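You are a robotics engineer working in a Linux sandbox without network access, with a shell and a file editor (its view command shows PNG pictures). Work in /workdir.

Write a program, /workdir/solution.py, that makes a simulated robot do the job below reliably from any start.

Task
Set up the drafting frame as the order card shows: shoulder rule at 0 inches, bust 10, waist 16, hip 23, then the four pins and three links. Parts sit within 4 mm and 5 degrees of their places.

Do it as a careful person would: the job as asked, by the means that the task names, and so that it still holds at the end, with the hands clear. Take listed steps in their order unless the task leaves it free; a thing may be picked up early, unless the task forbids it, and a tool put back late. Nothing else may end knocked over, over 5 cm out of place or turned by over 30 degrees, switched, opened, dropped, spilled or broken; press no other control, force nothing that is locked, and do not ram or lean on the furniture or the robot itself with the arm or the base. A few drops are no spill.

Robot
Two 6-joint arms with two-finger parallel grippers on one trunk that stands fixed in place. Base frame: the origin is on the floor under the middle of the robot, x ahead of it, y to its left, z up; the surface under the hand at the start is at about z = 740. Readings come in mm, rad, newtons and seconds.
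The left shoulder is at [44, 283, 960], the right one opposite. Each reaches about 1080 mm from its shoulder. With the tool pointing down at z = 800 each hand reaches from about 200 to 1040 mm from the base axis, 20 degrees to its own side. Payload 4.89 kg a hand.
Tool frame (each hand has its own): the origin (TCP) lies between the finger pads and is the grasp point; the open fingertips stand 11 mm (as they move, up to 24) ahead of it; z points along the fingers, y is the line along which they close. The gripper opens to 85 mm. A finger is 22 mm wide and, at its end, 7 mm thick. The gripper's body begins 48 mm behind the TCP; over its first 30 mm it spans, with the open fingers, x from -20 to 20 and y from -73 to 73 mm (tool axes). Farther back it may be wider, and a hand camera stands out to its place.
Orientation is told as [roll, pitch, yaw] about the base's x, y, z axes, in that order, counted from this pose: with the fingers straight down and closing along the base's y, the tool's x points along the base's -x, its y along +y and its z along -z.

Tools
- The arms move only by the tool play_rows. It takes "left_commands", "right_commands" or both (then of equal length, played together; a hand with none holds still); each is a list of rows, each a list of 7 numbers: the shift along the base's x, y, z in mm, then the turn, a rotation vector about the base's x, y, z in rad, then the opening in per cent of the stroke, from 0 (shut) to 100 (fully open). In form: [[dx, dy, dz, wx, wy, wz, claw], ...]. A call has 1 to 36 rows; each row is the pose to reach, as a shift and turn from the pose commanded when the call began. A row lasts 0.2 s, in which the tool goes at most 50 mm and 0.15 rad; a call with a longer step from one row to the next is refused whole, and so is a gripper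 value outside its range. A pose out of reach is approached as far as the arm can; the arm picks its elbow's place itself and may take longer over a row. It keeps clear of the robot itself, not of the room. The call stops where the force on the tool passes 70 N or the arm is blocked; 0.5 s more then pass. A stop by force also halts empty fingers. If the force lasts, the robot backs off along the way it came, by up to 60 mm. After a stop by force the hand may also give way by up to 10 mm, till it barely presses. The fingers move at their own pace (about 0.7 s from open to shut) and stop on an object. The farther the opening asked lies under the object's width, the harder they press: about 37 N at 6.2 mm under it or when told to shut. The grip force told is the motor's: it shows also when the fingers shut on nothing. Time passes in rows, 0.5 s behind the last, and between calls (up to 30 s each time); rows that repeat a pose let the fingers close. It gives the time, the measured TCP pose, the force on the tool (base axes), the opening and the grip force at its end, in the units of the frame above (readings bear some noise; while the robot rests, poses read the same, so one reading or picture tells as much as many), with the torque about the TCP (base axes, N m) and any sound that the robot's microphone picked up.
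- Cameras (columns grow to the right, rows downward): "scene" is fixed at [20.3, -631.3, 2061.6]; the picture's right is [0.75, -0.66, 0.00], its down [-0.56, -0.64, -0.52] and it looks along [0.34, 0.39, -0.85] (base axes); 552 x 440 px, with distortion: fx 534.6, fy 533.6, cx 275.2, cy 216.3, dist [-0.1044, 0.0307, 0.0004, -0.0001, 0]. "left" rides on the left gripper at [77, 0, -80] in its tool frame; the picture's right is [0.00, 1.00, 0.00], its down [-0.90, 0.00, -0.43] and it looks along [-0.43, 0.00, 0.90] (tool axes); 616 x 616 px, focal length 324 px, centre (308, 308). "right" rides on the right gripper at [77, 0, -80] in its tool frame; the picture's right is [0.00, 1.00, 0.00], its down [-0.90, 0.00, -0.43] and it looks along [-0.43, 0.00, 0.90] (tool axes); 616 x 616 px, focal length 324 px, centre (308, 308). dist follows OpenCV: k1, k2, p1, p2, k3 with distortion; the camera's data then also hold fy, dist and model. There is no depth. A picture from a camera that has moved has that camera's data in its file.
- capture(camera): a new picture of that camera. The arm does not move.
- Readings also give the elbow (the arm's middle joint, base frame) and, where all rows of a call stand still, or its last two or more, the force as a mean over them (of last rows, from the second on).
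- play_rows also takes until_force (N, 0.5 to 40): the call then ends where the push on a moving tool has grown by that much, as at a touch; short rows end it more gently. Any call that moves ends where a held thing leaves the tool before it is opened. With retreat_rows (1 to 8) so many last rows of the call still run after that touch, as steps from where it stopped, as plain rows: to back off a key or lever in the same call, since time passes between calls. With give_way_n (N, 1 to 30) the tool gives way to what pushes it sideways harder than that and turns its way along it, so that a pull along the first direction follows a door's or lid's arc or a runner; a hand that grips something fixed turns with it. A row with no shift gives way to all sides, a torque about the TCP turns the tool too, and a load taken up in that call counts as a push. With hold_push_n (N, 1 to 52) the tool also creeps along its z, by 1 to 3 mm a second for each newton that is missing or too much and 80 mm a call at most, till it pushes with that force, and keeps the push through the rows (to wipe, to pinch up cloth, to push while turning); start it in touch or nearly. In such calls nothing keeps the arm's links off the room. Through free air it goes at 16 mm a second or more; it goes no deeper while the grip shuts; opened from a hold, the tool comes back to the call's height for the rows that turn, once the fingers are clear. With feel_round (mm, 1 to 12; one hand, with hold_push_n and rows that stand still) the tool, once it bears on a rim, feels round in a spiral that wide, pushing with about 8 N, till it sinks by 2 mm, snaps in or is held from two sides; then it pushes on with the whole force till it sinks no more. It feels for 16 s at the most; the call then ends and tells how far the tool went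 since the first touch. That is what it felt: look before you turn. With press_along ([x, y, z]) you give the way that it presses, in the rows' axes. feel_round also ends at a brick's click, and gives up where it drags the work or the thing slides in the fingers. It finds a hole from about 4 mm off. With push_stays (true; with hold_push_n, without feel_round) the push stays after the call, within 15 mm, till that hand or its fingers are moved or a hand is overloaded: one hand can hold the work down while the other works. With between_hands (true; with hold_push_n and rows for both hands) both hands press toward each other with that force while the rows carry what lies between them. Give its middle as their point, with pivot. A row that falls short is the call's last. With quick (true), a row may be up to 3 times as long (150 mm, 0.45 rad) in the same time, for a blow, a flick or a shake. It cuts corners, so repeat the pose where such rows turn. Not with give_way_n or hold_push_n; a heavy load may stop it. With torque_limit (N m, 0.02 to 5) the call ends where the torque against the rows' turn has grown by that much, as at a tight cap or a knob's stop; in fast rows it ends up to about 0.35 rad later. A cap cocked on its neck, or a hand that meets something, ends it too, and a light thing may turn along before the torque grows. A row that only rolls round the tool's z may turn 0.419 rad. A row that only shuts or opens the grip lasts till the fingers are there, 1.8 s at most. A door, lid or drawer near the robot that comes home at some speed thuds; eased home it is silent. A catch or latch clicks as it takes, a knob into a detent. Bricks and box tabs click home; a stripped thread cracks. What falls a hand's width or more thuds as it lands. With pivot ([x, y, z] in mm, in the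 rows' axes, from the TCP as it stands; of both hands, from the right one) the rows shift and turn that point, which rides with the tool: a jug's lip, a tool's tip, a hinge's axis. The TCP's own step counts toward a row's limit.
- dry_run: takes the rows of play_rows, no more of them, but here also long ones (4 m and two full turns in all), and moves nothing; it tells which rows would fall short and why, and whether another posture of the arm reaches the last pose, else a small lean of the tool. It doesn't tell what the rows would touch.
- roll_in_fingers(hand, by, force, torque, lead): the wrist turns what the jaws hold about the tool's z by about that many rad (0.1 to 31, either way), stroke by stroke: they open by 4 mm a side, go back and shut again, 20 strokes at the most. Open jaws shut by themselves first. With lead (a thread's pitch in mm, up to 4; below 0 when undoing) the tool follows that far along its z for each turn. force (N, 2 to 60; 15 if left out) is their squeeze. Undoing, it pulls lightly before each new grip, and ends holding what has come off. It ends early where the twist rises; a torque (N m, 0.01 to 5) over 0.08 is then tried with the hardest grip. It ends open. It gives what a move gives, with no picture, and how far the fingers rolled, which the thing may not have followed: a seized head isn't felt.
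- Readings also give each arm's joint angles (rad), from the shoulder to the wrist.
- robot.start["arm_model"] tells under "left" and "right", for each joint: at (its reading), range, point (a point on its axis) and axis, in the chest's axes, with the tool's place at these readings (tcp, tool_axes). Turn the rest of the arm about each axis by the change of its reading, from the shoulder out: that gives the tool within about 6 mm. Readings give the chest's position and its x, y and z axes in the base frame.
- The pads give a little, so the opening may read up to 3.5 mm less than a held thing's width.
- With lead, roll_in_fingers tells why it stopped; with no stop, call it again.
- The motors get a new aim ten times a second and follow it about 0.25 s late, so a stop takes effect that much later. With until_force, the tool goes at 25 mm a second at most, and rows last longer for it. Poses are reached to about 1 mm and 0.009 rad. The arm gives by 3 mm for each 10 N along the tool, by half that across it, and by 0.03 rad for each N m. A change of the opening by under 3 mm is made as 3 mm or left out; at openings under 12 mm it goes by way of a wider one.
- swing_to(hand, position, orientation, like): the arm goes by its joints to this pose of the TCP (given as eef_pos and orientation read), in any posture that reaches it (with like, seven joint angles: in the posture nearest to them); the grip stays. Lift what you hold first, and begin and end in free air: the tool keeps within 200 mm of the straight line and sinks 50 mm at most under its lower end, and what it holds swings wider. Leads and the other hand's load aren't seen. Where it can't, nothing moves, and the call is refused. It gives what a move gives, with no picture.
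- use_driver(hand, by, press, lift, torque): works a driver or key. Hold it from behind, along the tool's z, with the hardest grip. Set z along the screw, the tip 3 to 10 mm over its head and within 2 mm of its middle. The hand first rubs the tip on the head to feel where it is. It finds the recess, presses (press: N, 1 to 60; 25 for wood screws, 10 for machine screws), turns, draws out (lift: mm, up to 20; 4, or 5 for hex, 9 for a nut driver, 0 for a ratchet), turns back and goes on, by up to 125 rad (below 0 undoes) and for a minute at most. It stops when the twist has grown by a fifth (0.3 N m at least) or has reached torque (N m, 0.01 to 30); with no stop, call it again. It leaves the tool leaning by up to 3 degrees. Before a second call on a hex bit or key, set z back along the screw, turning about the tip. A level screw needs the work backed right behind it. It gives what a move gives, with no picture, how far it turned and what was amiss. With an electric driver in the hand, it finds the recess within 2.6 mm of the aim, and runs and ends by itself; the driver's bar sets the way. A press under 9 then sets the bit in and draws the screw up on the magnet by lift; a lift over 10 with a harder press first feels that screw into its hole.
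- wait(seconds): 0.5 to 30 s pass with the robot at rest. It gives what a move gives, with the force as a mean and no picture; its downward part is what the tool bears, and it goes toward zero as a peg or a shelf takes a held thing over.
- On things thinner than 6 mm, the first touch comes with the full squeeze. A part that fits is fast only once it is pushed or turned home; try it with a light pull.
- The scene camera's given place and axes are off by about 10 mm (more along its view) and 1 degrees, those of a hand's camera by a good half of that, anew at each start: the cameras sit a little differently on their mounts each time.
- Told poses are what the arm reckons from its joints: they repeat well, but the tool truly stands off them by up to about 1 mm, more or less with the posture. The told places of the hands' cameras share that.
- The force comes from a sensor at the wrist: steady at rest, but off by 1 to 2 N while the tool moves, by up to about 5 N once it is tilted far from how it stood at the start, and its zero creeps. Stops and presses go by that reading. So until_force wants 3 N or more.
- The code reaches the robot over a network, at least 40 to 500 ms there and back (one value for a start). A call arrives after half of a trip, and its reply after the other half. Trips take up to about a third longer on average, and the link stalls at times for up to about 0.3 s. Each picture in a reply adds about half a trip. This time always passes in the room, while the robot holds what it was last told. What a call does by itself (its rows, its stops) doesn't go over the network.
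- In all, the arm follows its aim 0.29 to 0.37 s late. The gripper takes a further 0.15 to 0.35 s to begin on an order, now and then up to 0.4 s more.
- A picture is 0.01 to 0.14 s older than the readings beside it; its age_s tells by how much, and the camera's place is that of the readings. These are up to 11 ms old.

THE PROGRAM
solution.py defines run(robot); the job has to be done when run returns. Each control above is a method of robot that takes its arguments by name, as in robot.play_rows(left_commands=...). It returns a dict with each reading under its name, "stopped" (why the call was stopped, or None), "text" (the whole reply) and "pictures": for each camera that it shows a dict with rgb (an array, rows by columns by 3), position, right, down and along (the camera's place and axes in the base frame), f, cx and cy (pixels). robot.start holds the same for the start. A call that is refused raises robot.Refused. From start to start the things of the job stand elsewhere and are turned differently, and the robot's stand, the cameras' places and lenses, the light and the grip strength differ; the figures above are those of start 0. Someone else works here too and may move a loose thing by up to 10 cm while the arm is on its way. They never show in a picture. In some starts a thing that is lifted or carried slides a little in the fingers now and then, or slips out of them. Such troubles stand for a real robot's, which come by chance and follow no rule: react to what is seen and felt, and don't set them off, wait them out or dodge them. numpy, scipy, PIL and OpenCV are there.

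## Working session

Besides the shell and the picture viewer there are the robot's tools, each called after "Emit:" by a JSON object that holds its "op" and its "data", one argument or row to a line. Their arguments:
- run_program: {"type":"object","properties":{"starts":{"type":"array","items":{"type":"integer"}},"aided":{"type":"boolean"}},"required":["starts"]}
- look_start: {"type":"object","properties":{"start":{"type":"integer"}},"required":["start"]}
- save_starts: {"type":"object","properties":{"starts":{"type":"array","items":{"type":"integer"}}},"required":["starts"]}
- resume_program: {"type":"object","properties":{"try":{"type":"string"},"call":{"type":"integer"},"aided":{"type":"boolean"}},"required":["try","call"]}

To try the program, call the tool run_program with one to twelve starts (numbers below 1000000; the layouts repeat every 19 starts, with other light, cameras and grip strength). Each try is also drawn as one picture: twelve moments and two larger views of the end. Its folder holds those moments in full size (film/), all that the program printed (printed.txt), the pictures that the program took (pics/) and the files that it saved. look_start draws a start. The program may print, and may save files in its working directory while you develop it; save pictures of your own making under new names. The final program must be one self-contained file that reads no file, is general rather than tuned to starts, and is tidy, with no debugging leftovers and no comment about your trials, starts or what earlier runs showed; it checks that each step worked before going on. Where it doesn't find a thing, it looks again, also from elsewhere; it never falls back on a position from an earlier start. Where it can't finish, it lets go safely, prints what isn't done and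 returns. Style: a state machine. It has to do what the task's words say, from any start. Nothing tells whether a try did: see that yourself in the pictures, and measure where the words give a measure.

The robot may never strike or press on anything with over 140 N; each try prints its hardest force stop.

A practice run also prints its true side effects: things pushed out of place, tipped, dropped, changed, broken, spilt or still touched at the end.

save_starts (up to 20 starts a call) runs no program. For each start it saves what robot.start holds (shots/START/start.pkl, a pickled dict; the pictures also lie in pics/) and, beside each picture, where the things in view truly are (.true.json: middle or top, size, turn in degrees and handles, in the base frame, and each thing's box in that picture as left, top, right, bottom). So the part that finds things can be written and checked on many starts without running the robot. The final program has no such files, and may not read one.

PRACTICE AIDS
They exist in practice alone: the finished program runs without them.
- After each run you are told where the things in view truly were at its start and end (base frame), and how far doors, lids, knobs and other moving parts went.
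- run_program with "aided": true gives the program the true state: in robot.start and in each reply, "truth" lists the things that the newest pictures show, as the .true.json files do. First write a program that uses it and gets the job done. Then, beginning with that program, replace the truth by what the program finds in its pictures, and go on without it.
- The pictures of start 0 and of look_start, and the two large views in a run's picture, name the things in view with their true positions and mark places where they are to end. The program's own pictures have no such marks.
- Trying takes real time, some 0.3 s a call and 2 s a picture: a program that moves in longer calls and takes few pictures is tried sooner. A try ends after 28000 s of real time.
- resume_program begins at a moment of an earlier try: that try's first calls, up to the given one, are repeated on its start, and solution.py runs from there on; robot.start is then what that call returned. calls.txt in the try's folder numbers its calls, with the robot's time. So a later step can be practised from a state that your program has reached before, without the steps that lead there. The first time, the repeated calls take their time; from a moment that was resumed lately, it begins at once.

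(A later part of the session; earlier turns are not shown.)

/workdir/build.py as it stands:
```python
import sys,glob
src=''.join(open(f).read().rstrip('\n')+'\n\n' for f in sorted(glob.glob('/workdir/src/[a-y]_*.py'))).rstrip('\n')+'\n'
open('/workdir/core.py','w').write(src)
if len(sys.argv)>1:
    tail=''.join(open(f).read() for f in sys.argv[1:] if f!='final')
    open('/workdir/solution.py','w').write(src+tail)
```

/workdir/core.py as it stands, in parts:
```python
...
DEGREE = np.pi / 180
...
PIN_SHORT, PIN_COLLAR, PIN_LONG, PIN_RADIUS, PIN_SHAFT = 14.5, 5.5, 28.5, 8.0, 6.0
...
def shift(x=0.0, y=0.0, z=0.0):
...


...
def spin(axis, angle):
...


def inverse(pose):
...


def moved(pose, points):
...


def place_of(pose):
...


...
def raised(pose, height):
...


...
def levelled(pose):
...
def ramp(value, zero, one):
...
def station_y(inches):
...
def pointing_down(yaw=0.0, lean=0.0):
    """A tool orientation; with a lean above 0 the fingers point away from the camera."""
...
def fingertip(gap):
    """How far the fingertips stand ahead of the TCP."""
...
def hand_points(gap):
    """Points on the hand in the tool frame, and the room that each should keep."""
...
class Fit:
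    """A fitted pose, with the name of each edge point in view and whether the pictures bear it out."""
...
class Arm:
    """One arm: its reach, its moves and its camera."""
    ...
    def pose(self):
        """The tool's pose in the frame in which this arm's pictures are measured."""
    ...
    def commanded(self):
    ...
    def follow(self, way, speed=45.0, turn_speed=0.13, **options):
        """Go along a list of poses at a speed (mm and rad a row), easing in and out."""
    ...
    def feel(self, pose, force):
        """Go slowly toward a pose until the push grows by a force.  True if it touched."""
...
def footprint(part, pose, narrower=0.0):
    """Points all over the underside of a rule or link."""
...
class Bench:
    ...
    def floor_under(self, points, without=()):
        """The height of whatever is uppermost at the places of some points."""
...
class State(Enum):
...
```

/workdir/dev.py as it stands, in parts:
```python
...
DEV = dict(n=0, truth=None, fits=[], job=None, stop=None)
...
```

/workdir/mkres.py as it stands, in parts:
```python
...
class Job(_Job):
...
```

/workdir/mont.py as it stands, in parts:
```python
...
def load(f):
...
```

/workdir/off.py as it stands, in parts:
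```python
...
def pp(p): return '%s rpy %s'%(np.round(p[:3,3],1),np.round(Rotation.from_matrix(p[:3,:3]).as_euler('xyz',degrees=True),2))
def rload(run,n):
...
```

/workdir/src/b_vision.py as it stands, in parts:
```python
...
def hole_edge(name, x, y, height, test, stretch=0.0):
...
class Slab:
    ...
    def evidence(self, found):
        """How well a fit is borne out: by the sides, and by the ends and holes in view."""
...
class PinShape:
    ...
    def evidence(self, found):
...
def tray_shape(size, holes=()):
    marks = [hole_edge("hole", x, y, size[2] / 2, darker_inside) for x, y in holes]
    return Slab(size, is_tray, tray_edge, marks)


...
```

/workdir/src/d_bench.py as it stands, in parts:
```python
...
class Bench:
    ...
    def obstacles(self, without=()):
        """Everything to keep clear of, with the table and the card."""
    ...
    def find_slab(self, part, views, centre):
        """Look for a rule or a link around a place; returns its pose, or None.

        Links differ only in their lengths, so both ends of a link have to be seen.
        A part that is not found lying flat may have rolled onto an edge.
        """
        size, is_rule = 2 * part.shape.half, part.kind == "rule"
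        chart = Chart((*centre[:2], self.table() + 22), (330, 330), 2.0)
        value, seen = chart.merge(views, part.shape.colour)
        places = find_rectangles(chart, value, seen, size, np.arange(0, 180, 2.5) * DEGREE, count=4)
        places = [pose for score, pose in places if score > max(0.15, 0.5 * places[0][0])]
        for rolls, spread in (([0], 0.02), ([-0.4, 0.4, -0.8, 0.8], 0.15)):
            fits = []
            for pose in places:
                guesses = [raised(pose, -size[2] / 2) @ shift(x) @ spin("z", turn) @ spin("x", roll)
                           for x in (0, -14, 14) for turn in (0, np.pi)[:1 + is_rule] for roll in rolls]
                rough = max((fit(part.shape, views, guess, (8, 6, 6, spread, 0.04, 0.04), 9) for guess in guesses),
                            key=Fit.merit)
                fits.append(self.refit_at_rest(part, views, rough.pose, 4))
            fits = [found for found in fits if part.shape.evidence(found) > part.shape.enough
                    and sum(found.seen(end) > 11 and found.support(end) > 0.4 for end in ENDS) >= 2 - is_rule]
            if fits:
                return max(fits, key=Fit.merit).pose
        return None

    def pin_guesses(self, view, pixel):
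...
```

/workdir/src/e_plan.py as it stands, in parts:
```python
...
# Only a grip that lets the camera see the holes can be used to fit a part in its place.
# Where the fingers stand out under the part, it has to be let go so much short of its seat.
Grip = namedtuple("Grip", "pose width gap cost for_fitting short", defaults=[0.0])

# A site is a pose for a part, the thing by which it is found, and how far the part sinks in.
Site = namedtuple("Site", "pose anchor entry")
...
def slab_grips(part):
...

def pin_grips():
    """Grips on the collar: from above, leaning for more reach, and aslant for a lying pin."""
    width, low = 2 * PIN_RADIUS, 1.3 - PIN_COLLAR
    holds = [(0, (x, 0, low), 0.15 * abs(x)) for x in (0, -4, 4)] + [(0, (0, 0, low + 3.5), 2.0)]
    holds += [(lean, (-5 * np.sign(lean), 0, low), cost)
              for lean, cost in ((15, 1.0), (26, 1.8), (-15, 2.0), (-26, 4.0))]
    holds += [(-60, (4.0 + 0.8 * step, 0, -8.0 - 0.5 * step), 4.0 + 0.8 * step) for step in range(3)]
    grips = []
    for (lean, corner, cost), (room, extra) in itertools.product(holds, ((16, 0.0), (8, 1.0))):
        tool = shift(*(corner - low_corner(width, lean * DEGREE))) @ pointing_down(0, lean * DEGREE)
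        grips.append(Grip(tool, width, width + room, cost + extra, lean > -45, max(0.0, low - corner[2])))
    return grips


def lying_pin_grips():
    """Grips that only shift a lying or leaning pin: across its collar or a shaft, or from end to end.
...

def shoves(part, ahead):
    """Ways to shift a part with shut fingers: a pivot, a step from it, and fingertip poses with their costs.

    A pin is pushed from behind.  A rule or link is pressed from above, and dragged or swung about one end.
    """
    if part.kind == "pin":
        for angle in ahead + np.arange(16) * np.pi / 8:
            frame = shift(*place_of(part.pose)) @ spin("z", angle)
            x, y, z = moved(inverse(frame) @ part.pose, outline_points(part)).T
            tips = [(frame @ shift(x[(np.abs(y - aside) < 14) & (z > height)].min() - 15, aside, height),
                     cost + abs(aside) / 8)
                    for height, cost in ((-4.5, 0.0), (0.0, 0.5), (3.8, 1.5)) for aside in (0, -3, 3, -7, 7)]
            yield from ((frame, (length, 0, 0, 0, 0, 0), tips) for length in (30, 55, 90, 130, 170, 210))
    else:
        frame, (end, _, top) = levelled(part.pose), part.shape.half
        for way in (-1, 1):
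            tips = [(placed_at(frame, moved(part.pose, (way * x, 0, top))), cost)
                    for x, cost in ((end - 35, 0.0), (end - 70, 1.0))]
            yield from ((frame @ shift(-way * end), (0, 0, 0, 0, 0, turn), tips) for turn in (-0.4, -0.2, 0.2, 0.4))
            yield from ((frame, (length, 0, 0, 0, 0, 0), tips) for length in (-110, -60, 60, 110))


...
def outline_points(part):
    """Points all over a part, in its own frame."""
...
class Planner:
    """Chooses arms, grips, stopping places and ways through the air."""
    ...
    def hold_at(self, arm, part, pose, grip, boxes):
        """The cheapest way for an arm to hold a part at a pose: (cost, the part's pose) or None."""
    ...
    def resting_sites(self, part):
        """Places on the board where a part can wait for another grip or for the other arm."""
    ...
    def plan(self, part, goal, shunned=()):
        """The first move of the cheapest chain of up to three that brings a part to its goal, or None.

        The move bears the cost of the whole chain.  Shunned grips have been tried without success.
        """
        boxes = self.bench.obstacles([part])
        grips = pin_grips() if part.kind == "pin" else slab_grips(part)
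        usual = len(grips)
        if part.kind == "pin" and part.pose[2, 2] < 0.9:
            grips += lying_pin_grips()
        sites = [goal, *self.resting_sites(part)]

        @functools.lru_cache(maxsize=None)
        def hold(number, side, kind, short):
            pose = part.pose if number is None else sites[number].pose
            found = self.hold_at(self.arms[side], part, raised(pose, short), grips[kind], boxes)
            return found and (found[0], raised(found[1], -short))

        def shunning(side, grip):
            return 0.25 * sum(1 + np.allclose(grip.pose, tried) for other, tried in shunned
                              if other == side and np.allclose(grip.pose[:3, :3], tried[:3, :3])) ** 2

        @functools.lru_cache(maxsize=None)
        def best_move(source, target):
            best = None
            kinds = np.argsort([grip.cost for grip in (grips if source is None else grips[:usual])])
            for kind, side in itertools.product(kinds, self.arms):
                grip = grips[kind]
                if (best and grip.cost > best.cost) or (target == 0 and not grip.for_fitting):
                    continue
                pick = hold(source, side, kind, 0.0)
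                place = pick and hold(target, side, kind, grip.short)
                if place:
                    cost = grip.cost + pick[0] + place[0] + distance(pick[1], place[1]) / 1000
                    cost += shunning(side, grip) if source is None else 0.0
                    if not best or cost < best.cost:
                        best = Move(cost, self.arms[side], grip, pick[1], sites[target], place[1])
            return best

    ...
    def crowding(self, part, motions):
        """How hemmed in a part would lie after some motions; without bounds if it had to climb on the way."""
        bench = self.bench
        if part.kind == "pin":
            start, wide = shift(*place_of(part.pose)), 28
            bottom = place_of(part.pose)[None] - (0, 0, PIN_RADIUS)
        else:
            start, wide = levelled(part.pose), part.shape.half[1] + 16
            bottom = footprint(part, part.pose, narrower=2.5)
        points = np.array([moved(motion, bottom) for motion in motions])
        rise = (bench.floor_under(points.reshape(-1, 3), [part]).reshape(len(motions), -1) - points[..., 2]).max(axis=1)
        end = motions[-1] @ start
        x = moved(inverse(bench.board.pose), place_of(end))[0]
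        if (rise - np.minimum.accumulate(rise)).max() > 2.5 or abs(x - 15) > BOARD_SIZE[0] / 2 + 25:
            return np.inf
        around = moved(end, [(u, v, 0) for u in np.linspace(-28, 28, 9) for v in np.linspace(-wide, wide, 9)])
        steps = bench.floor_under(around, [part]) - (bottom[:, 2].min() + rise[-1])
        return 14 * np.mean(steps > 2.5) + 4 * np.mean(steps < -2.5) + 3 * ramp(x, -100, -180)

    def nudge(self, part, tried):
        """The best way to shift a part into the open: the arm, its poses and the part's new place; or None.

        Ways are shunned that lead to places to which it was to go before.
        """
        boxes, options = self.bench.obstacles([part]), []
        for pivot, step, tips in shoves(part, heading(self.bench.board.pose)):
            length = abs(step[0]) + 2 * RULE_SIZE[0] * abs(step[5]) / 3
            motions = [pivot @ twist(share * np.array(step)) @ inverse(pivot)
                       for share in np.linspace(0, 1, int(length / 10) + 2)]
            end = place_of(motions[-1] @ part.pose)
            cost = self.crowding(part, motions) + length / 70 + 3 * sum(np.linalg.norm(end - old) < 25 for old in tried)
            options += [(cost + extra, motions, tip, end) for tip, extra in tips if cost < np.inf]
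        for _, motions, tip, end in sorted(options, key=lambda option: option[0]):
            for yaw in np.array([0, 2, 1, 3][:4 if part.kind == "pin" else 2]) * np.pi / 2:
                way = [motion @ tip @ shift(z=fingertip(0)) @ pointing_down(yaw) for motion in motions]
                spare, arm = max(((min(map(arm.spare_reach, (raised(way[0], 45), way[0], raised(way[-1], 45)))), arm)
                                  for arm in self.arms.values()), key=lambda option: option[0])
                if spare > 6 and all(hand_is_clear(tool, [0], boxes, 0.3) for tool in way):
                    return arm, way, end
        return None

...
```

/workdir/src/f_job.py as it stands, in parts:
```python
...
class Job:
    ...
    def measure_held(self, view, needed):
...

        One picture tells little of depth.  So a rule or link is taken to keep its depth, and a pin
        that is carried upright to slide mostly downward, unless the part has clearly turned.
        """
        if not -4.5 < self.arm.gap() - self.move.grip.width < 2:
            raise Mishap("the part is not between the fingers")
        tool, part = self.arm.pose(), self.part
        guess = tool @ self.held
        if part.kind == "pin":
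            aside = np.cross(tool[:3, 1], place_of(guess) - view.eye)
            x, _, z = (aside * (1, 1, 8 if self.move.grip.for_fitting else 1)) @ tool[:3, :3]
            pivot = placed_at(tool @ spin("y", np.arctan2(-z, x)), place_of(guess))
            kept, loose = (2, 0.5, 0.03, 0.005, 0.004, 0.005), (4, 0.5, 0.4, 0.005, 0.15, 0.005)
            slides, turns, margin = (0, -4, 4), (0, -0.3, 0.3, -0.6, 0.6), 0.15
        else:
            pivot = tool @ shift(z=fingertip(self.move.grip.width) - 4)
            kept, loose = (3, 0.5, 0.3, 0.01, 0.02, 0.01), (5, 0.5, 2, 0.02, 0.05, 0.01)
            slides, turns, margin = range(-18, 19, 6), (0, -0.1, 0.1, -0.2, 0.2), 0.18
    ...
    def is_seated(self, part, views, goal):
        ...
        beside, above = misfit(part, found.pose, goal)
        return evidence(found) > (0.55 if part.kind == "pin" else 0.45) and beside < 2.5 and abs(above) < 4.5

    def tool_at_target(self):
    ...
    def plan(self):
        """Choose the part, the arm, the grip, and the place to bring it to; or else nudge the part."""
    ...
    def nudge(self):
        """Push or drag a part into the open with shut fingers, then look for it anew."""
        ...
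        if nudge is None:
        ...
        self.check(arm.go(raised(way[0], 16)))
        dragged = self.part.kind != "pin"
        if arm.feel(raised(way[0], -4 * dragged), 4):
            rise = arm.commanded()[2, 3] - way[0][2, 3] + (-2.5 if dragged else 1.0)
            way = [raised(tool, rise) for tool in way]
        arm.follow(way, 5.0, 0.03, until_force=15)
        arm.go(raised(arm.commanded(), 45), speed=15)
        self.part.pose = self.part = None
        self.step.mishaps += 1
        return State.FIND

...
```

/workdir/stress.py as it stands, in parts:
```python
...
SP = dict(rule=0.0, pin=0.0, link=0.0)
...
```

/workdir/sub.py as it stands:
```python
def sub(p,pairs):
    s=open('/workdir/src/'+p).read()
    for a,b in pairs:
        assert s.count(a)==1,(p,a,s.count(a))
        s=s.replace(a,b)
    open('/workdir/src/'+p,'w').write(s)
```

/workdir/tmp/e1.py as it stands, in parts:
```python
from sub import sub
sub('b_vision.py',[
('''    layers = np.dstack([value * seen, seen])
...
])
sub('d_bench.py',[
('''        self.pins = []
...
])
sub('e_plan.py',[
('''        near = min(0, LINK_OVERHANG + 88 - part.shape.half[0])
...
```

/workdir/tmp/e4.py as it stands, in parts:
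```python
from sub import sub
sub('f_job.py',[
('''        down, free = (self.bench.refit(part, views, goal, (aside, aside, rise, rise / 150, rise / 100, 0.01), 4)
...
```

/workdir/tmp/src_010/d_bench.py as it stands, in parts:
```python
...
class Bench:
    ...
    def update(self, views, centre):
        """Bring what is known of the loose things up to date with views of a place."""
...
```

```bash
cd /workdir && python3 - <<'E'
from sub import sub
sub('b_vision.py',[('''    marks = [hole_edge("hole", x, y, size[2] / 2, darker_inside) for x, y in holes]
''','''    """A tray's holes are sharper than its rim, so they count four times."""
    marks = 4 * [hole_edge("hole", x, y, size[2] / 2, darker_inside) for x, y in holes]
''')])
sub('f_job.py',[('''        return evidence(found) > (0.55 if part.kind == "pin" else 0.45) and beside < 2.5 and abs(above) < 4.5
''','''        needed, allowed = (0.55, 2.5) if part.kind == "pin" else (0.45, 4.0)
        return evidence(found) > needed and beside < allowed and abs(above) < 4.5
'''),
('''        dragged = self.part.kind != "pin"
        if arm.feel(raised(way[0], -4 * dragged), 4):
            rise = arm.commanded()[2, 3] - way[0][2, 3] + (-2.5 if dragged else 1.0)
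            way = [raised(tool, rise) for tool in way]
        arm.follow(way, 5.0, 0.03, until_force=15)
''','''        dragged = self.part.kind != "pin"
        touched = arm.feel(raised(way[0], -6 * dragged), 4)
        way = [raised(tool, arm.commanded()[2, 3] - way[0][2, 3] + (touched and not dragged)) for tool in way]
        if not dragged:
            arm.follow(way, 5.0, 0.03, until_force=15)
        elif touched:
            arm.follow(way, 5.0, 0.03, hold_push_n=6)
''')])
sub('e_plan.py',[('''        if part.kind == "pin":
            start, wide = shift(*place_of(part.pose)), 28
            bottom = place_of(part.pose)[None] - (0, 0, PIN_RADIUS)
        else:
            start, wide = levelled(part.pose), part.shape.half[1] + 16
            bottom = footprint(part, part.pose, narrower=2.5)
''','''        if part.kind == "pin":
            start, wide, holds = shift(*place_of(part.pose)), 28, [0]
            bottom = place_of(part.pose)[None] - (0, 0, PIN_RADIUS)
        else:
            start, wide, holds = levelled(part.pose), part.shape.half[1] + 16, [0, -0.6, 0.6] * part.shape.half[:1]
            bottom = footprint(part, part.pose, narrower=2.5)
'''),
('''        around = moved(end, [(u, v, 0) for u in np.linspace(-28, 28, 9) for v in np.linspace(-wide, wide, 9)])
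        steps = bench.floor_under(around, [part]) - (bottom[:, 2].min() + rise[-1])
        return 14 * np.mean(steps > 2.5) + 4 * np.mean(steps < -2.5) + 3 * ramp(x, -100, -180)
''','''        around = moved(end, [(hold + u, v, 0) for hold in holds
                             for u in np.linspace(-28, 28, 9) for v in np.linspace(-wide, wide, 9)])
        steps = bench.floor_under(around, [part]).reshape(len(holds), -1) - (bottom[:, 2].min() + rise[-1])
        hemmed = 14 * np.mean(steps > 2.5, axis=1) + 4 * np.mean(steps < -2.5, axis=1) * (part.kind == "pin")
        return hemmed.min() + 3 * ramp(x, -100, -180)
'''),
('''            options += [(cost + extra, motions, tip, end) for tip, extra in tips if cost < np.inf]
''','''            for tip, extra in tips if cost < np.inf else ():
                floor = self.bench.floor_under(np.array([place_of(motion @ tip) for motion in motions]), [part])
                tipping = part.kind != "pin" and floor.min() < floor[0] - 4
                options.append((cost + extra + 6 * tipping, motions, tip, end))
'''),
('''        Ways are shunned that lead to places to which it was to go before.
''','''        Ways are shunned that lead to places to which it was to go before, or that press it over an edge.
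''')])
E
cat > t36.py <<'E'
import sys
from off import *
class R:
    start=pickle.load(open('shots/%s/start.pkl'%sys.argv[3],'rb'))
v=rload(sys.argv[1],int(sys.argv[2])); B=v.B
P=Planner(B,{s:Arm(R,s) for s in('right','left')})
part=B.rules['waist']; part.pose=shift(669.1,388.2,759.4)@spin('z',-1*DEGREE)
arm,way,end=P.nudge(part,[]); print(arm.side,place_of(way[0]),place_of(way[-1]),end)
part.pose=way[-1]@inverse(way[0])@part.pose
m=P.plan(part,Site(B.board.pose@shift(7.4,station_y(16),5),B.board,15)); print(m and (m.cost,pp(m.grip.pose),pp(m.place)))
E
python3 build.py; python3 t36.py 014_start20 2 20
```

```text
left [540.62 390.44 788.1 ] [650.6  388.52 788.1 ] [779.08 386.28 759.4 ]
None
```

```bash
cd /workdir && python3 - <<'E'
from sub import sub
sub('e_plan.py',[('''# Where the fingers stand out under the part, it has to be let go so much short of its seat.
Grip = namedtuple("Grip", "pose width gap cost for_fitting short", defaults=[0.0])
''','''# Where the fingers stand out under the part, it has to be let go so much short of its seat,
# and a part that was taken on edge is let go so far rolled.
Grip = namedtuple("Grip", "pose width gap cost for_fitting short roll", defaults=[0.0, 0.0])
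'''),
('''def pin_grips():
''','''def rolled_grips(part):
    """Upright grips that only shift a rule or link which has rolled onto an edge; let go, it falls flat."""
    x, y, z = part.shape.half
    roll = np.arctan2(part.pose[2, 1], part.pose[2, 2])
    if abs(roll) < 8 * DEGREE:
        return []
    width, depth = np.abs(spin("x", roll)[1:3, 1:3]) @ (y, z) * (2, 1)
    let_go = np.clip(roll, -50 * DEGREE, 50 * DEGREE)
    grips = []
    for share, yaw, (clear, room, cost) in itertools.product(
            (0, -0.3, 0.3, -0.6, 0.6), (0, np.pi), ((1.5, 14, 2.0), (4.0, 8, 3.5))):
        tool = shift(share * x) @ spin("x", -roll) @ shift(z=fingertip(width) + clear - depth) @ pointing_down(yaw)
        hand, margins = hand_points(round(width + room))
        lowest = min((moved(spin("x", let_go) @ tool, hand)[:, 2] - margins).min() - 0.5,
                     moved(spin("x", let_go), outline_points(part))[:, 2].min())
        grips.append(Grip(tool, width, width + room, cost + 2 * abs(share), False, -lowest - z, let_go))
    return grips


def pin_grips():
'''),
('''def shoves(part, ahead):
''','''def grips_on(part):
    """The usual grips on a part, and those that only serve to get it out of the way in which it lies."""
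    if part.kind == "pin":
        return pin_grips(), lying_pin_grips() if part.pose[2, 2] < 0.9 else []
    return slab_grips(part), rolled_grips(part)


def shoves(part, ahead):
'''),
('''        grips = pin_grips() if part.kind == "pin" else slab_grips(part)
        usual = len(grips)
        if part.kind == "pin" and part.pose[2, 2] < 0.9:
            grips += lying_pin_grips()
        sites = [goal, *self.resting_sites(part)]

        @functools.lru_cache(maxsize=None)
        def hold(number, side, kind, short):
            pose = part.pose if number is None else sites[number].pose
            found''','''        usual, makeshift = grips_on(part)
        grips, sites = usual + makeshift, [goal, *self.resting_sites(part)]

        @functools.lru_cache(maxsize=None)
        def hold(number, side, kind, short):
            pose = part.pose if number is None else sites[number].pose @ spin("x", grips[kind].roll)
            found'''),
('''(grips if source is None else grips[:usual])''','''(grips if source is None else usual)'''),
('''        if part.kind == "pin":
            start, wide, holds = shift(*place_of(part.pose)), 28, [0]
            bottom = place_of(part.pose)[None] - (0, 0, PIN_RADIUS)
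        else:
            start, wide, holds = levelled(part.pose), part.shape.half[1] + 16, [0, -0.6, 0.6] * part.shape.half[:1]
            bottom = footprint(part, part.pose, narrower=2.5)
''','''        if part.kind == "pin":
            bottom = place_of(part.pose)[None] - (0, 0, PIN_RADIUS)
        else:
            bottom = footprint(part, part.pose, narrower=2.5)
'''),
('''        end = motions[-1] @ start
''','''        end = motions[-1] @ part.pose
'''),
('''        around = moved(end, [(hold + u, v, 0) for hold in holds
                             for u in np.linspace(-28, 28, 9) for v in np.linspace(-wide, wide, 9)])
        steps = bench.floor_under(around, [part]).reshape(len(holds), -1) - (bottom[:, 2].min() + rise[-1])
        hemmed = 14 * np.mean(steps > 2.5, axis=1) + 4 * np.mean(steps < -2.5, axis=1) * (part.kind == "pin")
        return hemmed.min() + 3 * ramp(x, -100, -180)
''','''        if part.kind == "pin":
            around = place_of(end) + [(u, v, 0) for u, v in itertools.product(np.linspace(-28, 28, 9), repeat=2)]
            steps = bench.floor_under(around, [part]) - (bottom[0, 2] + rise[-1])
            hemmed = 14 * np.mean(steps > 2.5) + 4 * np.mean(steps < -2.5)
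        else:
            boxes, grips = bench.obstacles([part]), sorted(sum(grips_on(part), []), key=lambda grip: grip.cost)
            hemmed = next((grip.cost for grip in grips for arm in self.arms.values()
                           if self.hold_at(arm, part, end, grip, boxes)), 12.0)
        return hemmed + 3 * ramp(x, -100, -180)
''')])
sub('d_bench.py',[('''            if fits:
                return max(fits, key=Fit.merit).pose
''','''            if fits:
                pose = max(fits, key=Fit.merit).pose
                return pose if is_rule or pose[2, 2] > 0 else pose @ spin("x", np.pi)
'''),('''([-0.4, 0.4, -0.8, 0.8], 0.15)):''','''([-0.4, 0.4, -0.8, 0.8, -1.5, 1.5], 0.15)):''')])
E
cat >> t36.py <<'E'
for pose in (shift(669.5,401.8,755.1)@spin('x',-35*DEGREE), shift(669.5,160,770.1)@spin('x',-90*DEGREE)):
    part.pose=pose
    for k in range(2):
        t=time.time(); m=P.plan(part,Site(B.board.pose@shift(7.4,station_y(16),5),B.board,15)); print('plan',m and (m.cost,pp(m.grip.pose),m.grip[1:],pp(m.place)),time.time()-t)
        if m: break
        t=time.time();arm,way,end=P.nudge(part,[]); print(arm.side,place_of(way[0]),place_of(way[-1]),end,time.time()-t)
        part.pose=way[-1]@inverse(way[0])@part.pose
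E
python3 build.py; python3 t36.py 014_start20 2 20
```

```text
left [797.58 385.96 788.1 ] [687.6  387.88 788.1 ] [559.12 390.12 759.4 ]
(np.float64(1.4958570655368875), '[-68.8   0.   21.8] rpy [180.   0. 180.]', '[681.1 -52.9 760.2] rpy [0.   0.   0.97]')
plan None 0.11935210227966309
left [541.   404.67 782.9 ] [431.   404.67 782.9 ] [559.5 401.8 755.1] 0.8904645442962646
plan (np.float64(10.032822650079666), '[-98.1  -6.6   9.4] rpy [145.   0. 180.]', (np.float64(31.948629780758196), np.float64(45.948629780758196), 3.2, False, np.float64(8.272983203061695), np.float64(-0.6108652381980153)), '[674.3 -88.7 760.2] rpy [-35.     0.   -89.03]') 0.18400049209594727
plan (np.float64(10.047571308680723), '[  0.  -11.9   0. ] rpy [ 90.   0. 180.]', (np.float64(10.000000000000002), np.float64(18.0), 3.5, False, np.float64(15.796286183490341), np.float64(-0.8726646259971648)), '[674.3 -88.7 760.2] rpy [-50.     0.   -89.03]') 0.1311485767364502
```

```bash
cd /workdir && python3 - <<'E'
from sub import sub
sub('e_plan.py',[('''        grips.append(Grip(tool, width, width + room, cost + 2 * abs(share), False, -lowest - z, let_go))
    return grips
''','''        grips.append(Grip(tool, width, width + room, cost + 2 * abs(share), False, -lowest - z, let_go))
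    return [grip for grip in grips if grip.short < 30]
''')])
E
cat > tmp/stop1.py <<'E'

_choose = Job.choose
def choose(self):
    DEV['chosen'] = DEV.get('chosen', 0) + 1
    return State.FINISH if DEV['chosen'] > 1 else _choose(self)
Job.choose = choose
E
python3 build.py; grep -n "view\|^waist" runs/011_start20/printed.txt | sed -n 28,40p | cut -c1-80; python3 mkres.py 011_start20 33 tmp/stop1.py; python3 mkres.py 011_start20 32 tmp/stop1.py
```

```text
93:   [view 28 left]
98:   [view 29 left]
110:   [view 30 left]
119:   [view 31 left]
123:waist rule: stopped in row 7 (left hand): the held thing left the tool; the 
126:   [view 32 left]
127:   [view 33 left]
133:waist rule: there is no way to take it to its place
136:   [view 34 left]
137:   [view 35 left]
143:waist rule: there is no way to take it to its place
146:   [view 36 left]
147:   [view 37 left]
runs/011_start20 call 84
runs/011_start20 call 82
```

Emit:
{"op": "resume_program", "data": {
  "try": "011_start20",
  "call": 82,
  "aided": true
}}

```text
start 20: the program ran to its end; ended at 220 s after 31 calls; force stops 0; side effects: none; picture: runs/015_start20/film.png
truly, at the start (base frame, mm): drafting board middle [671.0, 61.0, 754.0], turned -89.0 degrees; white shoulder rule middle [668.0, 502.0, 757.0], turned -90.0 degrees; width pin middle [528.0, -457.0, 768.0], turned 91.0 degrees; yellow bust rule middle [661.0, 661.0, 755.0], turned 74.0 degrees; width pin middle [624.0, -539.0, 748.0], turned 7.0 degrees; green waist rule middle [668.0, 440.0, 757.0], turned -90.0 degrees; width pin middle [802.0, -574.0, 761.0], turned 76.0 degrees; blue hip rule middle [668.0, 564.0, 757.0], turned -90.0 degrees; width pin middle [708.0, -454.0, 768.0], turned 91.0 degrees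; long link middle [646.0, -309.0, 760.0], turned 1.0 degrees; short link middle [659.0, -370.0, 760.0], turned 180.0 degrees; medium link middle [648.0, -409.0, 760.0], turned 1.0 degrees; link board middle [647.0, -387.0, 748.0], turned -89.0 degrees
truly, at the end (base frame, mm): drafting board middle [671.0, 61.0, 754.0], turned -89.0 degrees; white shoulder rule middle [674.0, 352.0, 759.0], turned -90.0 degrees; width pin middle [528.0, -457.0, 768.0], turned 91.0 degrees; yellow bust rule middle [678.0, 100.0, 759.0], turned -89.0 degrees; width pin middle [624.0, -539.0, 748.0], turned 7.0 degrees; green waist rule middle [681.0, -53.0, 759.0], turned -89.0 degrees; width pin middle [802.0, -574.0, 761.0], turned 76.0 degrees; blue hip rule middle [668.0, 564.0, 757.0], turned -90.0 degrees; width pin middle [708.0, -454.0, 768.0], turned 91.0 degrees; long link middle [646.0, -309.0, 760.0], turned 1.0 degrees; short link middle [659.0, -370.0, 760.0], turned 180.0 degrees; medium link middle [648.0, -409.0, 760.0], turned 1.0 degrees; rule board middle [668.0, 533.0, 746.0], turned -90.0 degrees; link board middle [647.0, -387.0, 748.0], turned -89.0 degrees
nudge: waist rule left tip [128.  -2.   5.] by [-110.    2.    0.] [669.1 388.1 759.4] r[ 
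Not done: hip rule, shoulder pin, bust pin, waist pin, hip pin, long link, medium link, sh
```

```bash
cd /workdir && cp -r src tmp/src_015 && cat > tmp/params.py <<'E'

SP.update(rule=0.35, pin=0.35, link=0.35); SEED=1; MAXD=2; BIAS=0.7
E
python3 build.py dev.py stress.py tmp/params.py && python3 -c "import solution"; df -h /workdir | tail -1
```

```text
/dev/vda        252G  7.3G   74G   9% /
```

Emit:
{"op": "run_program", "data": {
  "starts": [100,101,102,103,104,105,106,107],
  "aided": true
}}

```text
start 100: the program ran to its end; ended at 628 s after 349 calls; force stops 0; side effects: none; picture: runs/016_start100/film.png
truly, at the start (base frame, mm): drafting board middle [713.0, -39.0, 754.0], turned -90.0 degrees; white shoulder rule middle [718.0, 402.0, 757.0], turned -90.0 degrees; width pin middle [588.0, -562.0, 768.0], turned 91.0 degrees; yellow bust rule middle [718.0, 526.0, 757.0], turned -90.0 degrees; width pin middle [666.0, -610.0, 761.0], turned 7.0 degrees; green waist rule middle [718.0, 340.0, 757.0], turned -90.0 degrees; width pin middle [722.0, -608.0, 761.0], turned 31.0 degrees; blue hip rule middle [718.0, 464.0, 757.0], turned -90.0 degrees; width pin middle [800.0, -611.0, 761.0], turned -75.0 degrees; long link middle [705.0, -414.0, 760.0], turned 1.0 degrees; short link middle [706.0, -464.0, 760.0], turned 1.0 degrees; medium link middle [707.0, -514.0, 760.0], turned 1.0 degrees; link board middle [707.0, -492.0, 748.0], turned -89.0 degrees; rule board middle [718.0, 433.0, 746.0], turned -90.0 degrees
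truly, at the end (base frame, mm): drafting board middle [713.0, -39.0, 754.0], turned -90.0 degrees; white shoulder rule middle [719.0, 253.0, 759.0], turned -89.0 degrees; width pin middle [794.0, 255.0, 776.0], turned 165.0 degrees; yellow bust rule middle [720.0, -2.0, 759.0], turned -90.0 degrees; green waist rule middle [721.0, -153.0, 759.0], turned -90.0 degrees; blue hip rule middle [723.0, -331.0, 759.0], turned -89.0 degrees; long link middle [820.0, 127.0, 778.0], turned -78.0 degrees; short link middle [822.0, -77.0, 787.0], turned 72.0 degrees; medium link middle [835.0, -241.0, 778.0], turned -66.0 degrees; link board middle [707.0, -492.0, 748.0], turned -89.0 degrees
shoulder rule: it is no longer where it was
drop: shoulder rule at y 373
shoulder rule: DROPPED
drop: shoulder rule at y 292
shoulder rule: DROPPED
drop: hip pin at y -405
hip pin: DROPPED
long link: it is no longer where it was
drop: long link at y -360
long link: DROPPED
The drafting frame is set up.

start 101: the program ran to its end; ended at 749 s after 432 calls; force stops 0; side effects: none; picture: runs/016_start101/film.png
truly, at the start (base frame, mm): drafting board middle [708.0, -107.0, 754.0], turned -89.0 degrees; white shoulder rule middle [716.0, 346.0, 757.0], turned -92.0 degrees; width pin middle [580.0, -621.0, 768.0], turned 90.0 degrees; yellow bust rule middle [720.0, 470.0, 757.0], turned -92.0 degrees; width pin middle [640.0, -621.0, 768.0], turned 90.0 degrees; green waist rule middle [714.0, 284.0, 757.0], turned -92.0 degrees; width pin middle [724.0, -660.0, 761.0], turned -40.0 degrees; blue hip rule middle [718.0, 408.0, 757.0], turned -92.0 degrees; width pin middle [760.0, -621.0, 768.0], turned 90.0 degrees; long link middle [700.0, -475.0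, 760.0], turned 0.0 degrees; short link middle [659.0, -526.0, 760.0], turned 179.0 degrees; medium link middle [700.0, -575.0, 760.0], turned 0.0 degrees; link board middle [700.0, -553.0, 748.0], turned -90.0 degrees; rule board middle [717.0, 377.0, 746.0], turned -92.0 degrees
truly, at the end (base frame, mm): drafting board middle [708.0, -107.0, 754.0], turned -89.0 degrees; white shoulder rule middle [713.0, 184.0, 759.0], turned -90.0 degrees; yellow bust rule middle [716.0, -69.0, 759.0], turned -89.0 degrees; green waist rule middle [717.0, -222.0, 759.0], turned -90.0 degrees; width pin middle [870.0, -397.0, 776.0], turned 153.0 degrees; blue hip rule middle [718.0, -399.0, 759.0], turned -89.0 degrees; long link middle [815.0, 59.0, 778.0], turned 102.0 degrees; short link middle [817.0, -145.0, 787.0], turned -108.0 degrees; medium link middle [830.0, -308.0, 778.0], turned -66.0 degrees; link board middle [700.0, -553.0, 748.0], turned -90.0 degrees
solution.py:2300: UserWarning: Gimbal lock detected. Setting third angle to zero since it is not possible to uniquely determine all angles.
  try: after(self, r, time.process_time() - t, *a)
drop: shoulder rule at y 365
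shoulder rule: DROPPED
waist rule: (left hand): the held thing left the tool
hip rule: (left hand): the held thing left the tool
drop: bust pin at y -403
bust pin: DROPPED
drop: bust pin at y 11
bust pin: DROPPED
drop: waist pin at y -481
waist pin: DROPPED
waist pin: the fingers did not close on it
long link: (right hand): the held thing left the tool
drop: long link at y -325
long link: DROPPED
The drafting frame is set up.

start 102: the program ran to its end; ended at 4406 s after 2871 calls; force stops 0; side effects: none; picture: runs/016_start102/film.png
truly, at the start (base frame, mm): drafting board middle [652.0, 53.0, 754.0], turned -89.0 degrees; white shoulder rule middle [668.0, 502.0, 757.0], turned -90.0 degrees; width pin middle [556.0, -547.0, 748.0], turned 180.0 degrees; yellow bust rule middle [668.0, 626.0, 757.0], turned -90.0 degrees; width pin middle [593.0, -511.0, 761.0], turned 135.0 degrees; green waist rule middle [713.0, 422.0, 757.0], turned -89.0 degrees; width pin middle [650.0, -471.0, 768.0], turned 90.0 degrees; blue hip rule middle [668.0, 564.0, 757.0], turned -90.0 degrees; width pin middle [695.0, -508.0, 761.0], turned 21.0 degrees; long link middle [650.0, -325.0, 760.0], turned 0.0 degrees; short link middle [650.0, -375.0, 760.0], turned 0.0 degrees; medium link middle [650.0, -425.0, 760.0], turned 0.0 degrees; link board middle [650.0, -403.0, 748.0], turned -90.0 degrees
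truly, at the end (base frame, mm): drafting board middle [652.0, 45.0, 754.0], turned -89.0 degrees; white shoulder rule middle [653.0, 338.0, 759.0], turned -88.0 degrees; width pin middle [556.0, -547.0, 748.0], turned 180.0 degrees; yellow bust rule middle [659.0, 84.0, 759.0], turned -88.0 degrees; width pin middle [593.0, -511.0, 761.0], turned 135.0 degrees; green waist rule middle [663.0, -69.0, 759.0], turned -89.0 degrees; width pin middle [650.0, -471.0, 768.0], turned 90.0 degrees; blue hip rule middle [651.0, 13.0, 769.0], turned 1.0 degrees; width pin middle [695.0, -508.0, 761.0], turned 21.0 degrees; long link middle [650.0, -325.0, 760.0], turned 0.0 degrees; short link middle [650.0, -375.0, 760.0], turned 0.0 degrees; medium link middle [650.0, -425.0, 760.0], turned 0.0 degrees; rule board middle [668.0, 533.0, 746.0], turned -90.0 degrees; link board middle [650.0, -403.0, 748.0], turned -90.0 degrees
drop: shoulder rule at y 292
shoulder rule: DROPPED
drop: waist rule at y 280
waist rule: DROPPED
drop: waist rule at y 193
waist rule: DROPPED
drop: hip rule at y 317
hip rule: DROPPED
hip rule: the part is not between the fingers
hip rule: it does not go in
hip rule: it could not be brought over its place
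hip rule: (left hand): the held thing left the tool
hip rule: the board is not where it was
hip rule: it does not go in
hip rule: the part cannot be made out in the hand
hip rule: the board is not where it was
hip rule: it could not be brought over its place
hip rule: the board is not where it was
hip rule: it does not go in
hip rule: it does not go in
hip rule: (left hand): the held thing left the tool
hip rule: (right hand): the held thing left the tool
hip rule: (right hand): the held thing left the tool
hip rule: (left hand): the held thing left the tool
hip rule: (right hand): the held thing left the tool
hip rule: (left hand): the held thing left the tool
hip rule: (right hand): the held thing left the tool
Not done: hip rule, shoulder pin, bust pin, waist pin, hip pin, long link, medium link, sh

start 103: the program ran to its end; ended at 815 s after 479 calls; force stops 0; side effects: dr pin0 on the floor; picture: runs/016_start103/film.png
truly, at the start (base frame, mm): drafting board middle [663.0, -50.0, 754.0], turned -87.0 degrees; white shoulder rule middle [668.0, 402.0, 757.0], turned -90.0 degrees; width pin middle [501.0, -653.0, 748.0], turned 0.0 degrees; yellow bust rule middle [668.0, 526.0, 757.0], turned -90.0 degrees; width pin middle [644.0, -610.0, 761.0], turned -147.0 degrees; green waist rule middle [668.0, 340.0, 757.0], turned -90.0 degrees; width pin middle [650.0, -571.0, 768.0], turned 90.0 degrees; blue hip rule middle [668.0, 464.0, 757.0], turned -90.0 degrees; width pin middle [710.0, -571.0, 768.0], turned 90.0 degrees; long link middle [650.0, -425.0, 760.0], turned 0.0 degrees; short link middle [650.0, -475.0, 760.0], turned 0.0 degrees; medium link middle [650.0, -525.0, 760.0], turned 0.0 degrees; link board middle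 [650.0, -503.0, 748.0], turned -90.0 degrees
truly, at the end (base frame, mm): drafting board middle [663.0, -50.0, 754.0], turned -87.0 degrees; white shoulder rule middle [658.0, 242.0, 759.0], turned -87.0 degrees; width pin middle [-13.0, -857.0, 8.0], turned 117.0 degrees; yellow bust rule middle [669.0, -12.0, 759.0], turned -87.0 degrees; width pin middle [751.0, -161.0, 776.0], turned -55.0 degrees; green waist rule middle [676.0, -164.0, 759.0], turned -87.0 degrees; width pin middle [794.0, -6.0, 776.0], turned 135.0 degrees; blue hip rule middle [684.0, -342.0, 759.0], turned -87.0 degrees; width pin middle [733.0, 245.0, 776.0], turned 167.0 degrees; long link middle [650.0, -425.0, 760.0], turned 0.0 degrees; short link middle [650.0, -475.0, 760.0], turned 0.0 degrees; medium link middle [650.0, -525.0, 760.0], turned 0.0 degrees; link board middle [650.0, -503.0, 748.0], turned -90.0 degrees; rule board middle [668.0, 433.0, 746.0], turned -90.0 degrees
solution.py:2300: UserWarning: Gimbal lock detected. Setting third angle to zero since it is not possible to uniquely determine all angles.
  try: after(self, r, time.process_time() - t, *a)
drop: hip rule at y -292
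hip rule: DROPPED
drop: hip pin at y -561
hip pin: DROPPED
hip pin: the fingers did not close on it
nudge: pin left tip [-21.  -8.   4.] by [55.  2.  0.] [790.1 228.6 757.8] r[176.1  87.  17
hip pin: it was not found
hip pin: it was not found
hip pin: it was not found
Not done: hip pin, long link, medium link, short link

start 104: the program ran to its end; ended at 1860 s after 1009 calls; force stops 0; side effects: none; picture: runs/016_start104/film.png
truly, at the start (base frame, mm): drafting board middle [766.0, 13.0, 754.0], turned -90.0 degrees; white shoulder rule middle [768.0, 452.0, 757.0], turned -90.0 degrees; width pin middle [630.0, -521.0, 768.0], turned 90.0 degrees; yellow bust rule middle [768.0, 576.0, 757.0], turned -90.0 degrees; width pin middle [690.0, -521.0, 768.0], turned 90.0 degrees; green waist rule middle [768.0, 390.0, 757.0], turned -90.0 degrees; width pin middle [761.0, -561.0, 761.0], turned -142.0 degrees; blue hip rule middle [768.0, 514.0, 757.0], turned -90.0 degrees; width pin middle [899.0, -561.0, 761.0], turned 7.0 degrees; long link middle [777.0, -369.0, 760.0], turned -7.0 degrees; short link middle [750.0, -425.0, 760.0], turned 0.0 degrees; medium link middle [750.0, -475.0, 760.0], turned 0.0 degrees; link board middle [750.0, -453.0, 748.0], turned -90.0 degrees; rule board middle [768.0, 483.0, 746.0], turned -90.0 degrees
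truly, at the end (base frame, mm): drafting board middle [766.0, 13.0, 754.0], turned -90.0 degrees; white shoulder rule middle [775.0, 305.0, 759.0], turned -90.0 degrees; yellow bust rule middle [774.0, 52.0, 759.0], turned -90.0 degrees; green waist rule middle [773.0, -102.0, 759.0], turned -90.0 degrees; blue hip rule middle [773.0, -279.0, 759.0], turned -90.0 degrees; long link middle [866.0, 177.0, 768.0], turned 98.0 degrees; short link middle [872.0, -25.0, 787.0], turned -107.0 degrees; medium link middle [887.0, -191.0, 778.0], turned -67.0 degrees
solution.py:2300: UserWarning: Gimbal lock detected. Setting third angle to zero since it is not possible to uniquely determine all angles.
  try: after(self, r, time.process_time() - t, *a)
drop: bust rule at y 271
bust rule: DROPPED
drop: waist rule at y -114
waist rule: DROPPED
drop: hip rule at y 501
hip rule: DROPPED
drop: shoulder pin at y 193
shoulder pin: DROPPED
drop: shoulder pin at y 278
shoulder pin: DROPPED
bust pin: it is no longer where it was
drop: waist pin at y -345
waist pin: DROPPED
hip pin: it is no longer where it was
nudge: pin right tip [-44.  -3.  -4.] by [130.   1.   0.] [ 825.2 -328.   745.6] r[178.2  
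hip pin: the fingers met something on the way down
long link: it is no longer where it was
drop: long link at y 110
long link: DROPPED
long link: the fingers did not close on it
long link: it is no longer where it was
long link: it is no longer where it was
long link: it is no longer where it was
long link: it is no longer where it was
long link: the fingers did not close on it
long link: it does not go in
long link: it is no longer where it was
long link: the fingers did not close on it
long link: the fingers did not close on it
long link: the fingers did not close on it
nudge: long link left tip [  27. -105.    5.] by [-50.  -8.   0.] [838.4 123.9 768. ] r[ -
long link: it is not seated
drop: medium link at y -372
medium link: DROPPED
drop: medium link at y -205
medium link: DROPPED
short link: it is not seated
short link: it was not found
short link: it is no longer where it was
short link: it is no longer where it was
short link: it was not found
short link: it is no longer where it was
nudge: short link None [887.1 -76.8 746.9] r[85.8 -1.6 76.5] 0.9s
short link: the fingers cannot get at it
Not done: short link

start 105: the program ran to its end; ended at 614 s after 375 calls; force stops 0; side effects: none; picture: runs/016_start105/film.png
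truly, at the start (base frame, mm): drafting board middle [670.0, 17.0, 754.0], turned -90.0 degrees; white shoulder rule middle [668.0, 452.0, 757.0], turned -90.0 degrees; width pin middle [463.0, -495.0, 748.0], turned 84.0 degrees; yellow bust rule middle [668.0, 576.0, 757.0], turned -90.0 degrees; width pin middle [621.0, -595.0, 748.0], turned -179.0 degrees; green waist rule middle [668.0, 390.0, 757.0], turned -90.0 degrees; width pin middle [680.0, -515.0, 768.0], turned 87.0 degrees; blue hip rule middle [668.0, 514.0, 757.0], turned -90.0 degrees; width pin middle [740.0, -517.0, 768.0], turned 87.0 degrees; long link middle [687.0, -369.0, 760.0], turned -3.0 degrees; short link middle [684.0, -419.0, 760.0], turned -3.0 degrees; medium link middle [682.0, -469.0, 760.0], turned -3.0 degrees; link board middle [683.0, -447.0, 748.0], turned -93.0 degrees; rule board middle [668.0, 483.0, 746.0], turned -90.0 degrees
truly, at the end (base frame, mm): drafting board middle [670.0, 17.0, 754.0], turned -90.0 degrees; white shoulder rule middle [678.0, 310.0, 759.0], turned -90.0 degrees; yellow bust rule middle [677.0, 55.0, 759.0], turned -90.0 degrees; green waist rule middle [677.0, -97.0, 759.0], turned -90.0 degrees; width pin middle [752.0, 311.0, 776.0], turned 149.0 degrees; blue hip rule middle [677.0, -275.0, 759.0], turned -90.0 degrees; width pin middle [803.0, 56.0, 776.0], turned 134.0 degrees; long link middle [777.0, 183.0, 778.0], turned 101.0 degrees; short link middle [778.0, -20.0, 787.0], turned 72.0 degrees; medium link middle [790.0, -186.0, 778.0], turned -67.0 degrees; rule board middle [668.0, 483.0, 746.0], turned -90.0 degrees; link board middle [678.0, -446.0, 748.0], turned -93.0 degrees
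solution.py:2300: UserWarning: Gimbal lock detected. Setting third angle to zero since it is not possible to uniquely determine all angles.
  try: after(self, r, time.process_time() - t, *a)
drop: shoulder rule at y 292
shoulder rule: DROPPED
drop: hip rule at y 467
hip rule: DROPPED
drop: waist pin at y -333
waist pin: DROPPED
long link: the fingers met something on the way down
nudge: long link right tip [108.  -6.   5.] by [-60.   3.   0.] [ 665.  -390.5  761.2] r[ 
The drafting frame is set up.

start 106: the program ran to its end; ended at 947 s after 576 calls; force stops 0; side effects: none; picture: runs/016_start106/film.png
truly, at the start (base frame, mm): drafting board middle [810.0, -104.0, 754.0], turned -89.0 degrees; white shoulder rule middle [834.0, 349.0, 757.0], turned -90.0 degrees; width pin middle [680.0, -621.0, 768.0], turned 90.0 degrees; yellow bust rule middle [833.0, 473.0, 757.0], turned -90.0 degrees; width pin middle [721.0, -702.0, 748.0], turned 3.0 degrees; green waist rule middle [834.0, 287.0, 757.0], turned -90.0 degrees; width pin middle [768.0, -660.0, 761.0], turned -98.0 degrees; blue hip rule middle [833.0, 411.0, 757.0], turned -90.0 degrees; width pin middle [860.0, -621.0, 768.0], turned 90.0 degrees; long link middle [800.0, -475.0, 760.0], turned 0.0 degrees; short link middle [800.0, -525.0, 760.0], turned 0.0 degrees; medium link middle [800.0, -575.0, 760.0], turned 0.0 degrees; rule board middle [833.0, 380.0, 746.0], turned -90.0 degrees; link board middle [800.0, -553.0, 748.0], turned -90.0 degrees
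truly, at the end (base frame, mm): drafting board middle [810.0, -104.0, 754.0], turned -89.0 degrees; white shoulder rule middle [814.0, 188.0, 759.0], turned -89.0 degrees; yellow bust rule middle [817.0, -66.0, 759.0], turned -89.0 degrees; width pin middle [973.0, -392.0, 776.0], turned -120.0 degrees; green waist rule middle [819.0, -217.0, 759.0], turned -89.0 degrees; blue hip rule middle [822.0, -396.0, 759.0], turned -89.0 degrees; long link middle [915.0, 62.0, 778.0], turned 102.0 degrees; short link middle [919.0, -139.0, 787.0], turned -107.0 degrees; medium link middle [934.0, -304.0, 778.0], turned 114.0 degrees
drop: shoulder rule at y 394
shoulder rule: DROPPED
shoulder rule: (left hand): the held thing left the tool
drop: shoulder rule at y 378
shoulder rule: DROPPED
drop: shoulder pin at y 38
shoulder pin: DROPPED
drop: shoulder pin at y 291
shoulder pin: DROPPED
drop: waist pin at y -114
waist pin: DROPPED
long link: (left hand): the held thing left the tool
nudge: medium link left tip [-6. 76. -2.] by [37. -2.  0.] [614.1 401.  779.8] r[-65.1   3
medium link: (right hand): the held thing left the tool
drop: medium link at y -290
medium link: DROPPED
drop: short link at y -335
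short link: DROPPED
drop: short link at y -279
short link: DROPPED
The drafting frame is set up.

start 107: the program ran to its end; ended at 1644 s after 814 calls; force stops 0; side effects: none; picture: runs/016_start107/film.png
truly, at the start (base frame, mm): drafting board middle [717.0, 49.0, 754.0], turned -90.0 degrees; white shoulder rule middle [706.0, 489.0, 757.0], turned -89.0 degrees; width pin middle [582.0, -544.0, 748.0], turned -3.0 degrees; yellow bust rule middle [690.0, 609.0, 757.0], turned 96.0 degrees; width pin middle [660.0, -478.0, 768.0], turned 89.0 degrees; green waist rule middle [707.0, 427.0, 757.0], turned -89.0 degrees; width pin middle [708.0, -547.0, 748.0], turned -2.0 degrees; blue hip rule middle [705.0, 551.0, 757.0], turned -89.0 degrees; width pin middle [780.0, -481.0, 768.0], turned 89.0 degrees; long link middle [723.0, -333.0, 760.0], turned -1.0 degrees; short link middle [722.0, -383.0, 760.0], turned -1.0 degrees; medium link middle [721.0, -433.0, 760.0], turned -1.0 degrees; link board middle [721.0, -411.0, 748.0], turned -91.0 degrees
truly, at the end (base frame, mm): drafting board middle [717.0, 49.0, 754.0], turned -90.0 degrees; white shoulder rule middle [726.0, 341.0, 759.0], turned -90.0 degrees; yellow bust rule middle [725.0, 87.0, 759.0], turned -90.0 degrees; green waist rule middle [724.0, -66.0, 759.0], turned -90.0 degrees; width pin middle [875.0, -243.0, 776.0], turned -86.0 degrees; blue hip rule middle [724.0, -243.0, 759.0], turned -90.0 degrees; long link middle [826.0, 213.0, 778.0], turned -79.0 degrees; short link middle [769.0, -202.0, 779.0], turned 43.0 degrees; medium link middle [837.0, -155.0, 778.0], turned -66.0 degrees; rule board middle [706.0, 520.0, 746.0], turned -89.0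 degrees
solution.py:2300: UserWarning: Gimbal lock detected. Setting third angle to zero since it is not possible to uniquely determine all angles.
  try: after(self, r, time.process_time() - t, *a)
drop: shoulder rule at y 336
shoulder rule: DROPPED
drop: shoulder rule at y 284
shoulder rule: DROPPED
drop: waist rule at y 41
waist rule: DROPPED
drop: hip rule at y 52
hip rule: DROPPED
drop: waist pin at y -550
waist pin: DROPPED
waist pin: the link tray is not where it was
drop: hip pin at y -318
hip pin: DROPPED
nudge: pin right tip [-44.  -7.  -4.] by [210.  -1.   0.] [ 695.1 -291.8  748.4] r[  -0.1 
drop: long link at y -129
long link: DROPPED
drop: long link at y -46
long link: DROPPED
short link: it is no longer where it was
drop: short link at y -249
short link: DROPPED
short link: it was not found
nudge: short link None [1064.6  987.3  749.3] r[ -85.3    0.1 -179.9] 0.0s
short link: the fingers cannot get at it
short link: it was not found
short link: it is no longer where it was
nudge: short link None [ 560.8 -407.4  747. ] r[-85.8   0.2  88.6] 0.4s
short link: the fingers cannot get at it
short link: it was not found
Not done: short link
```

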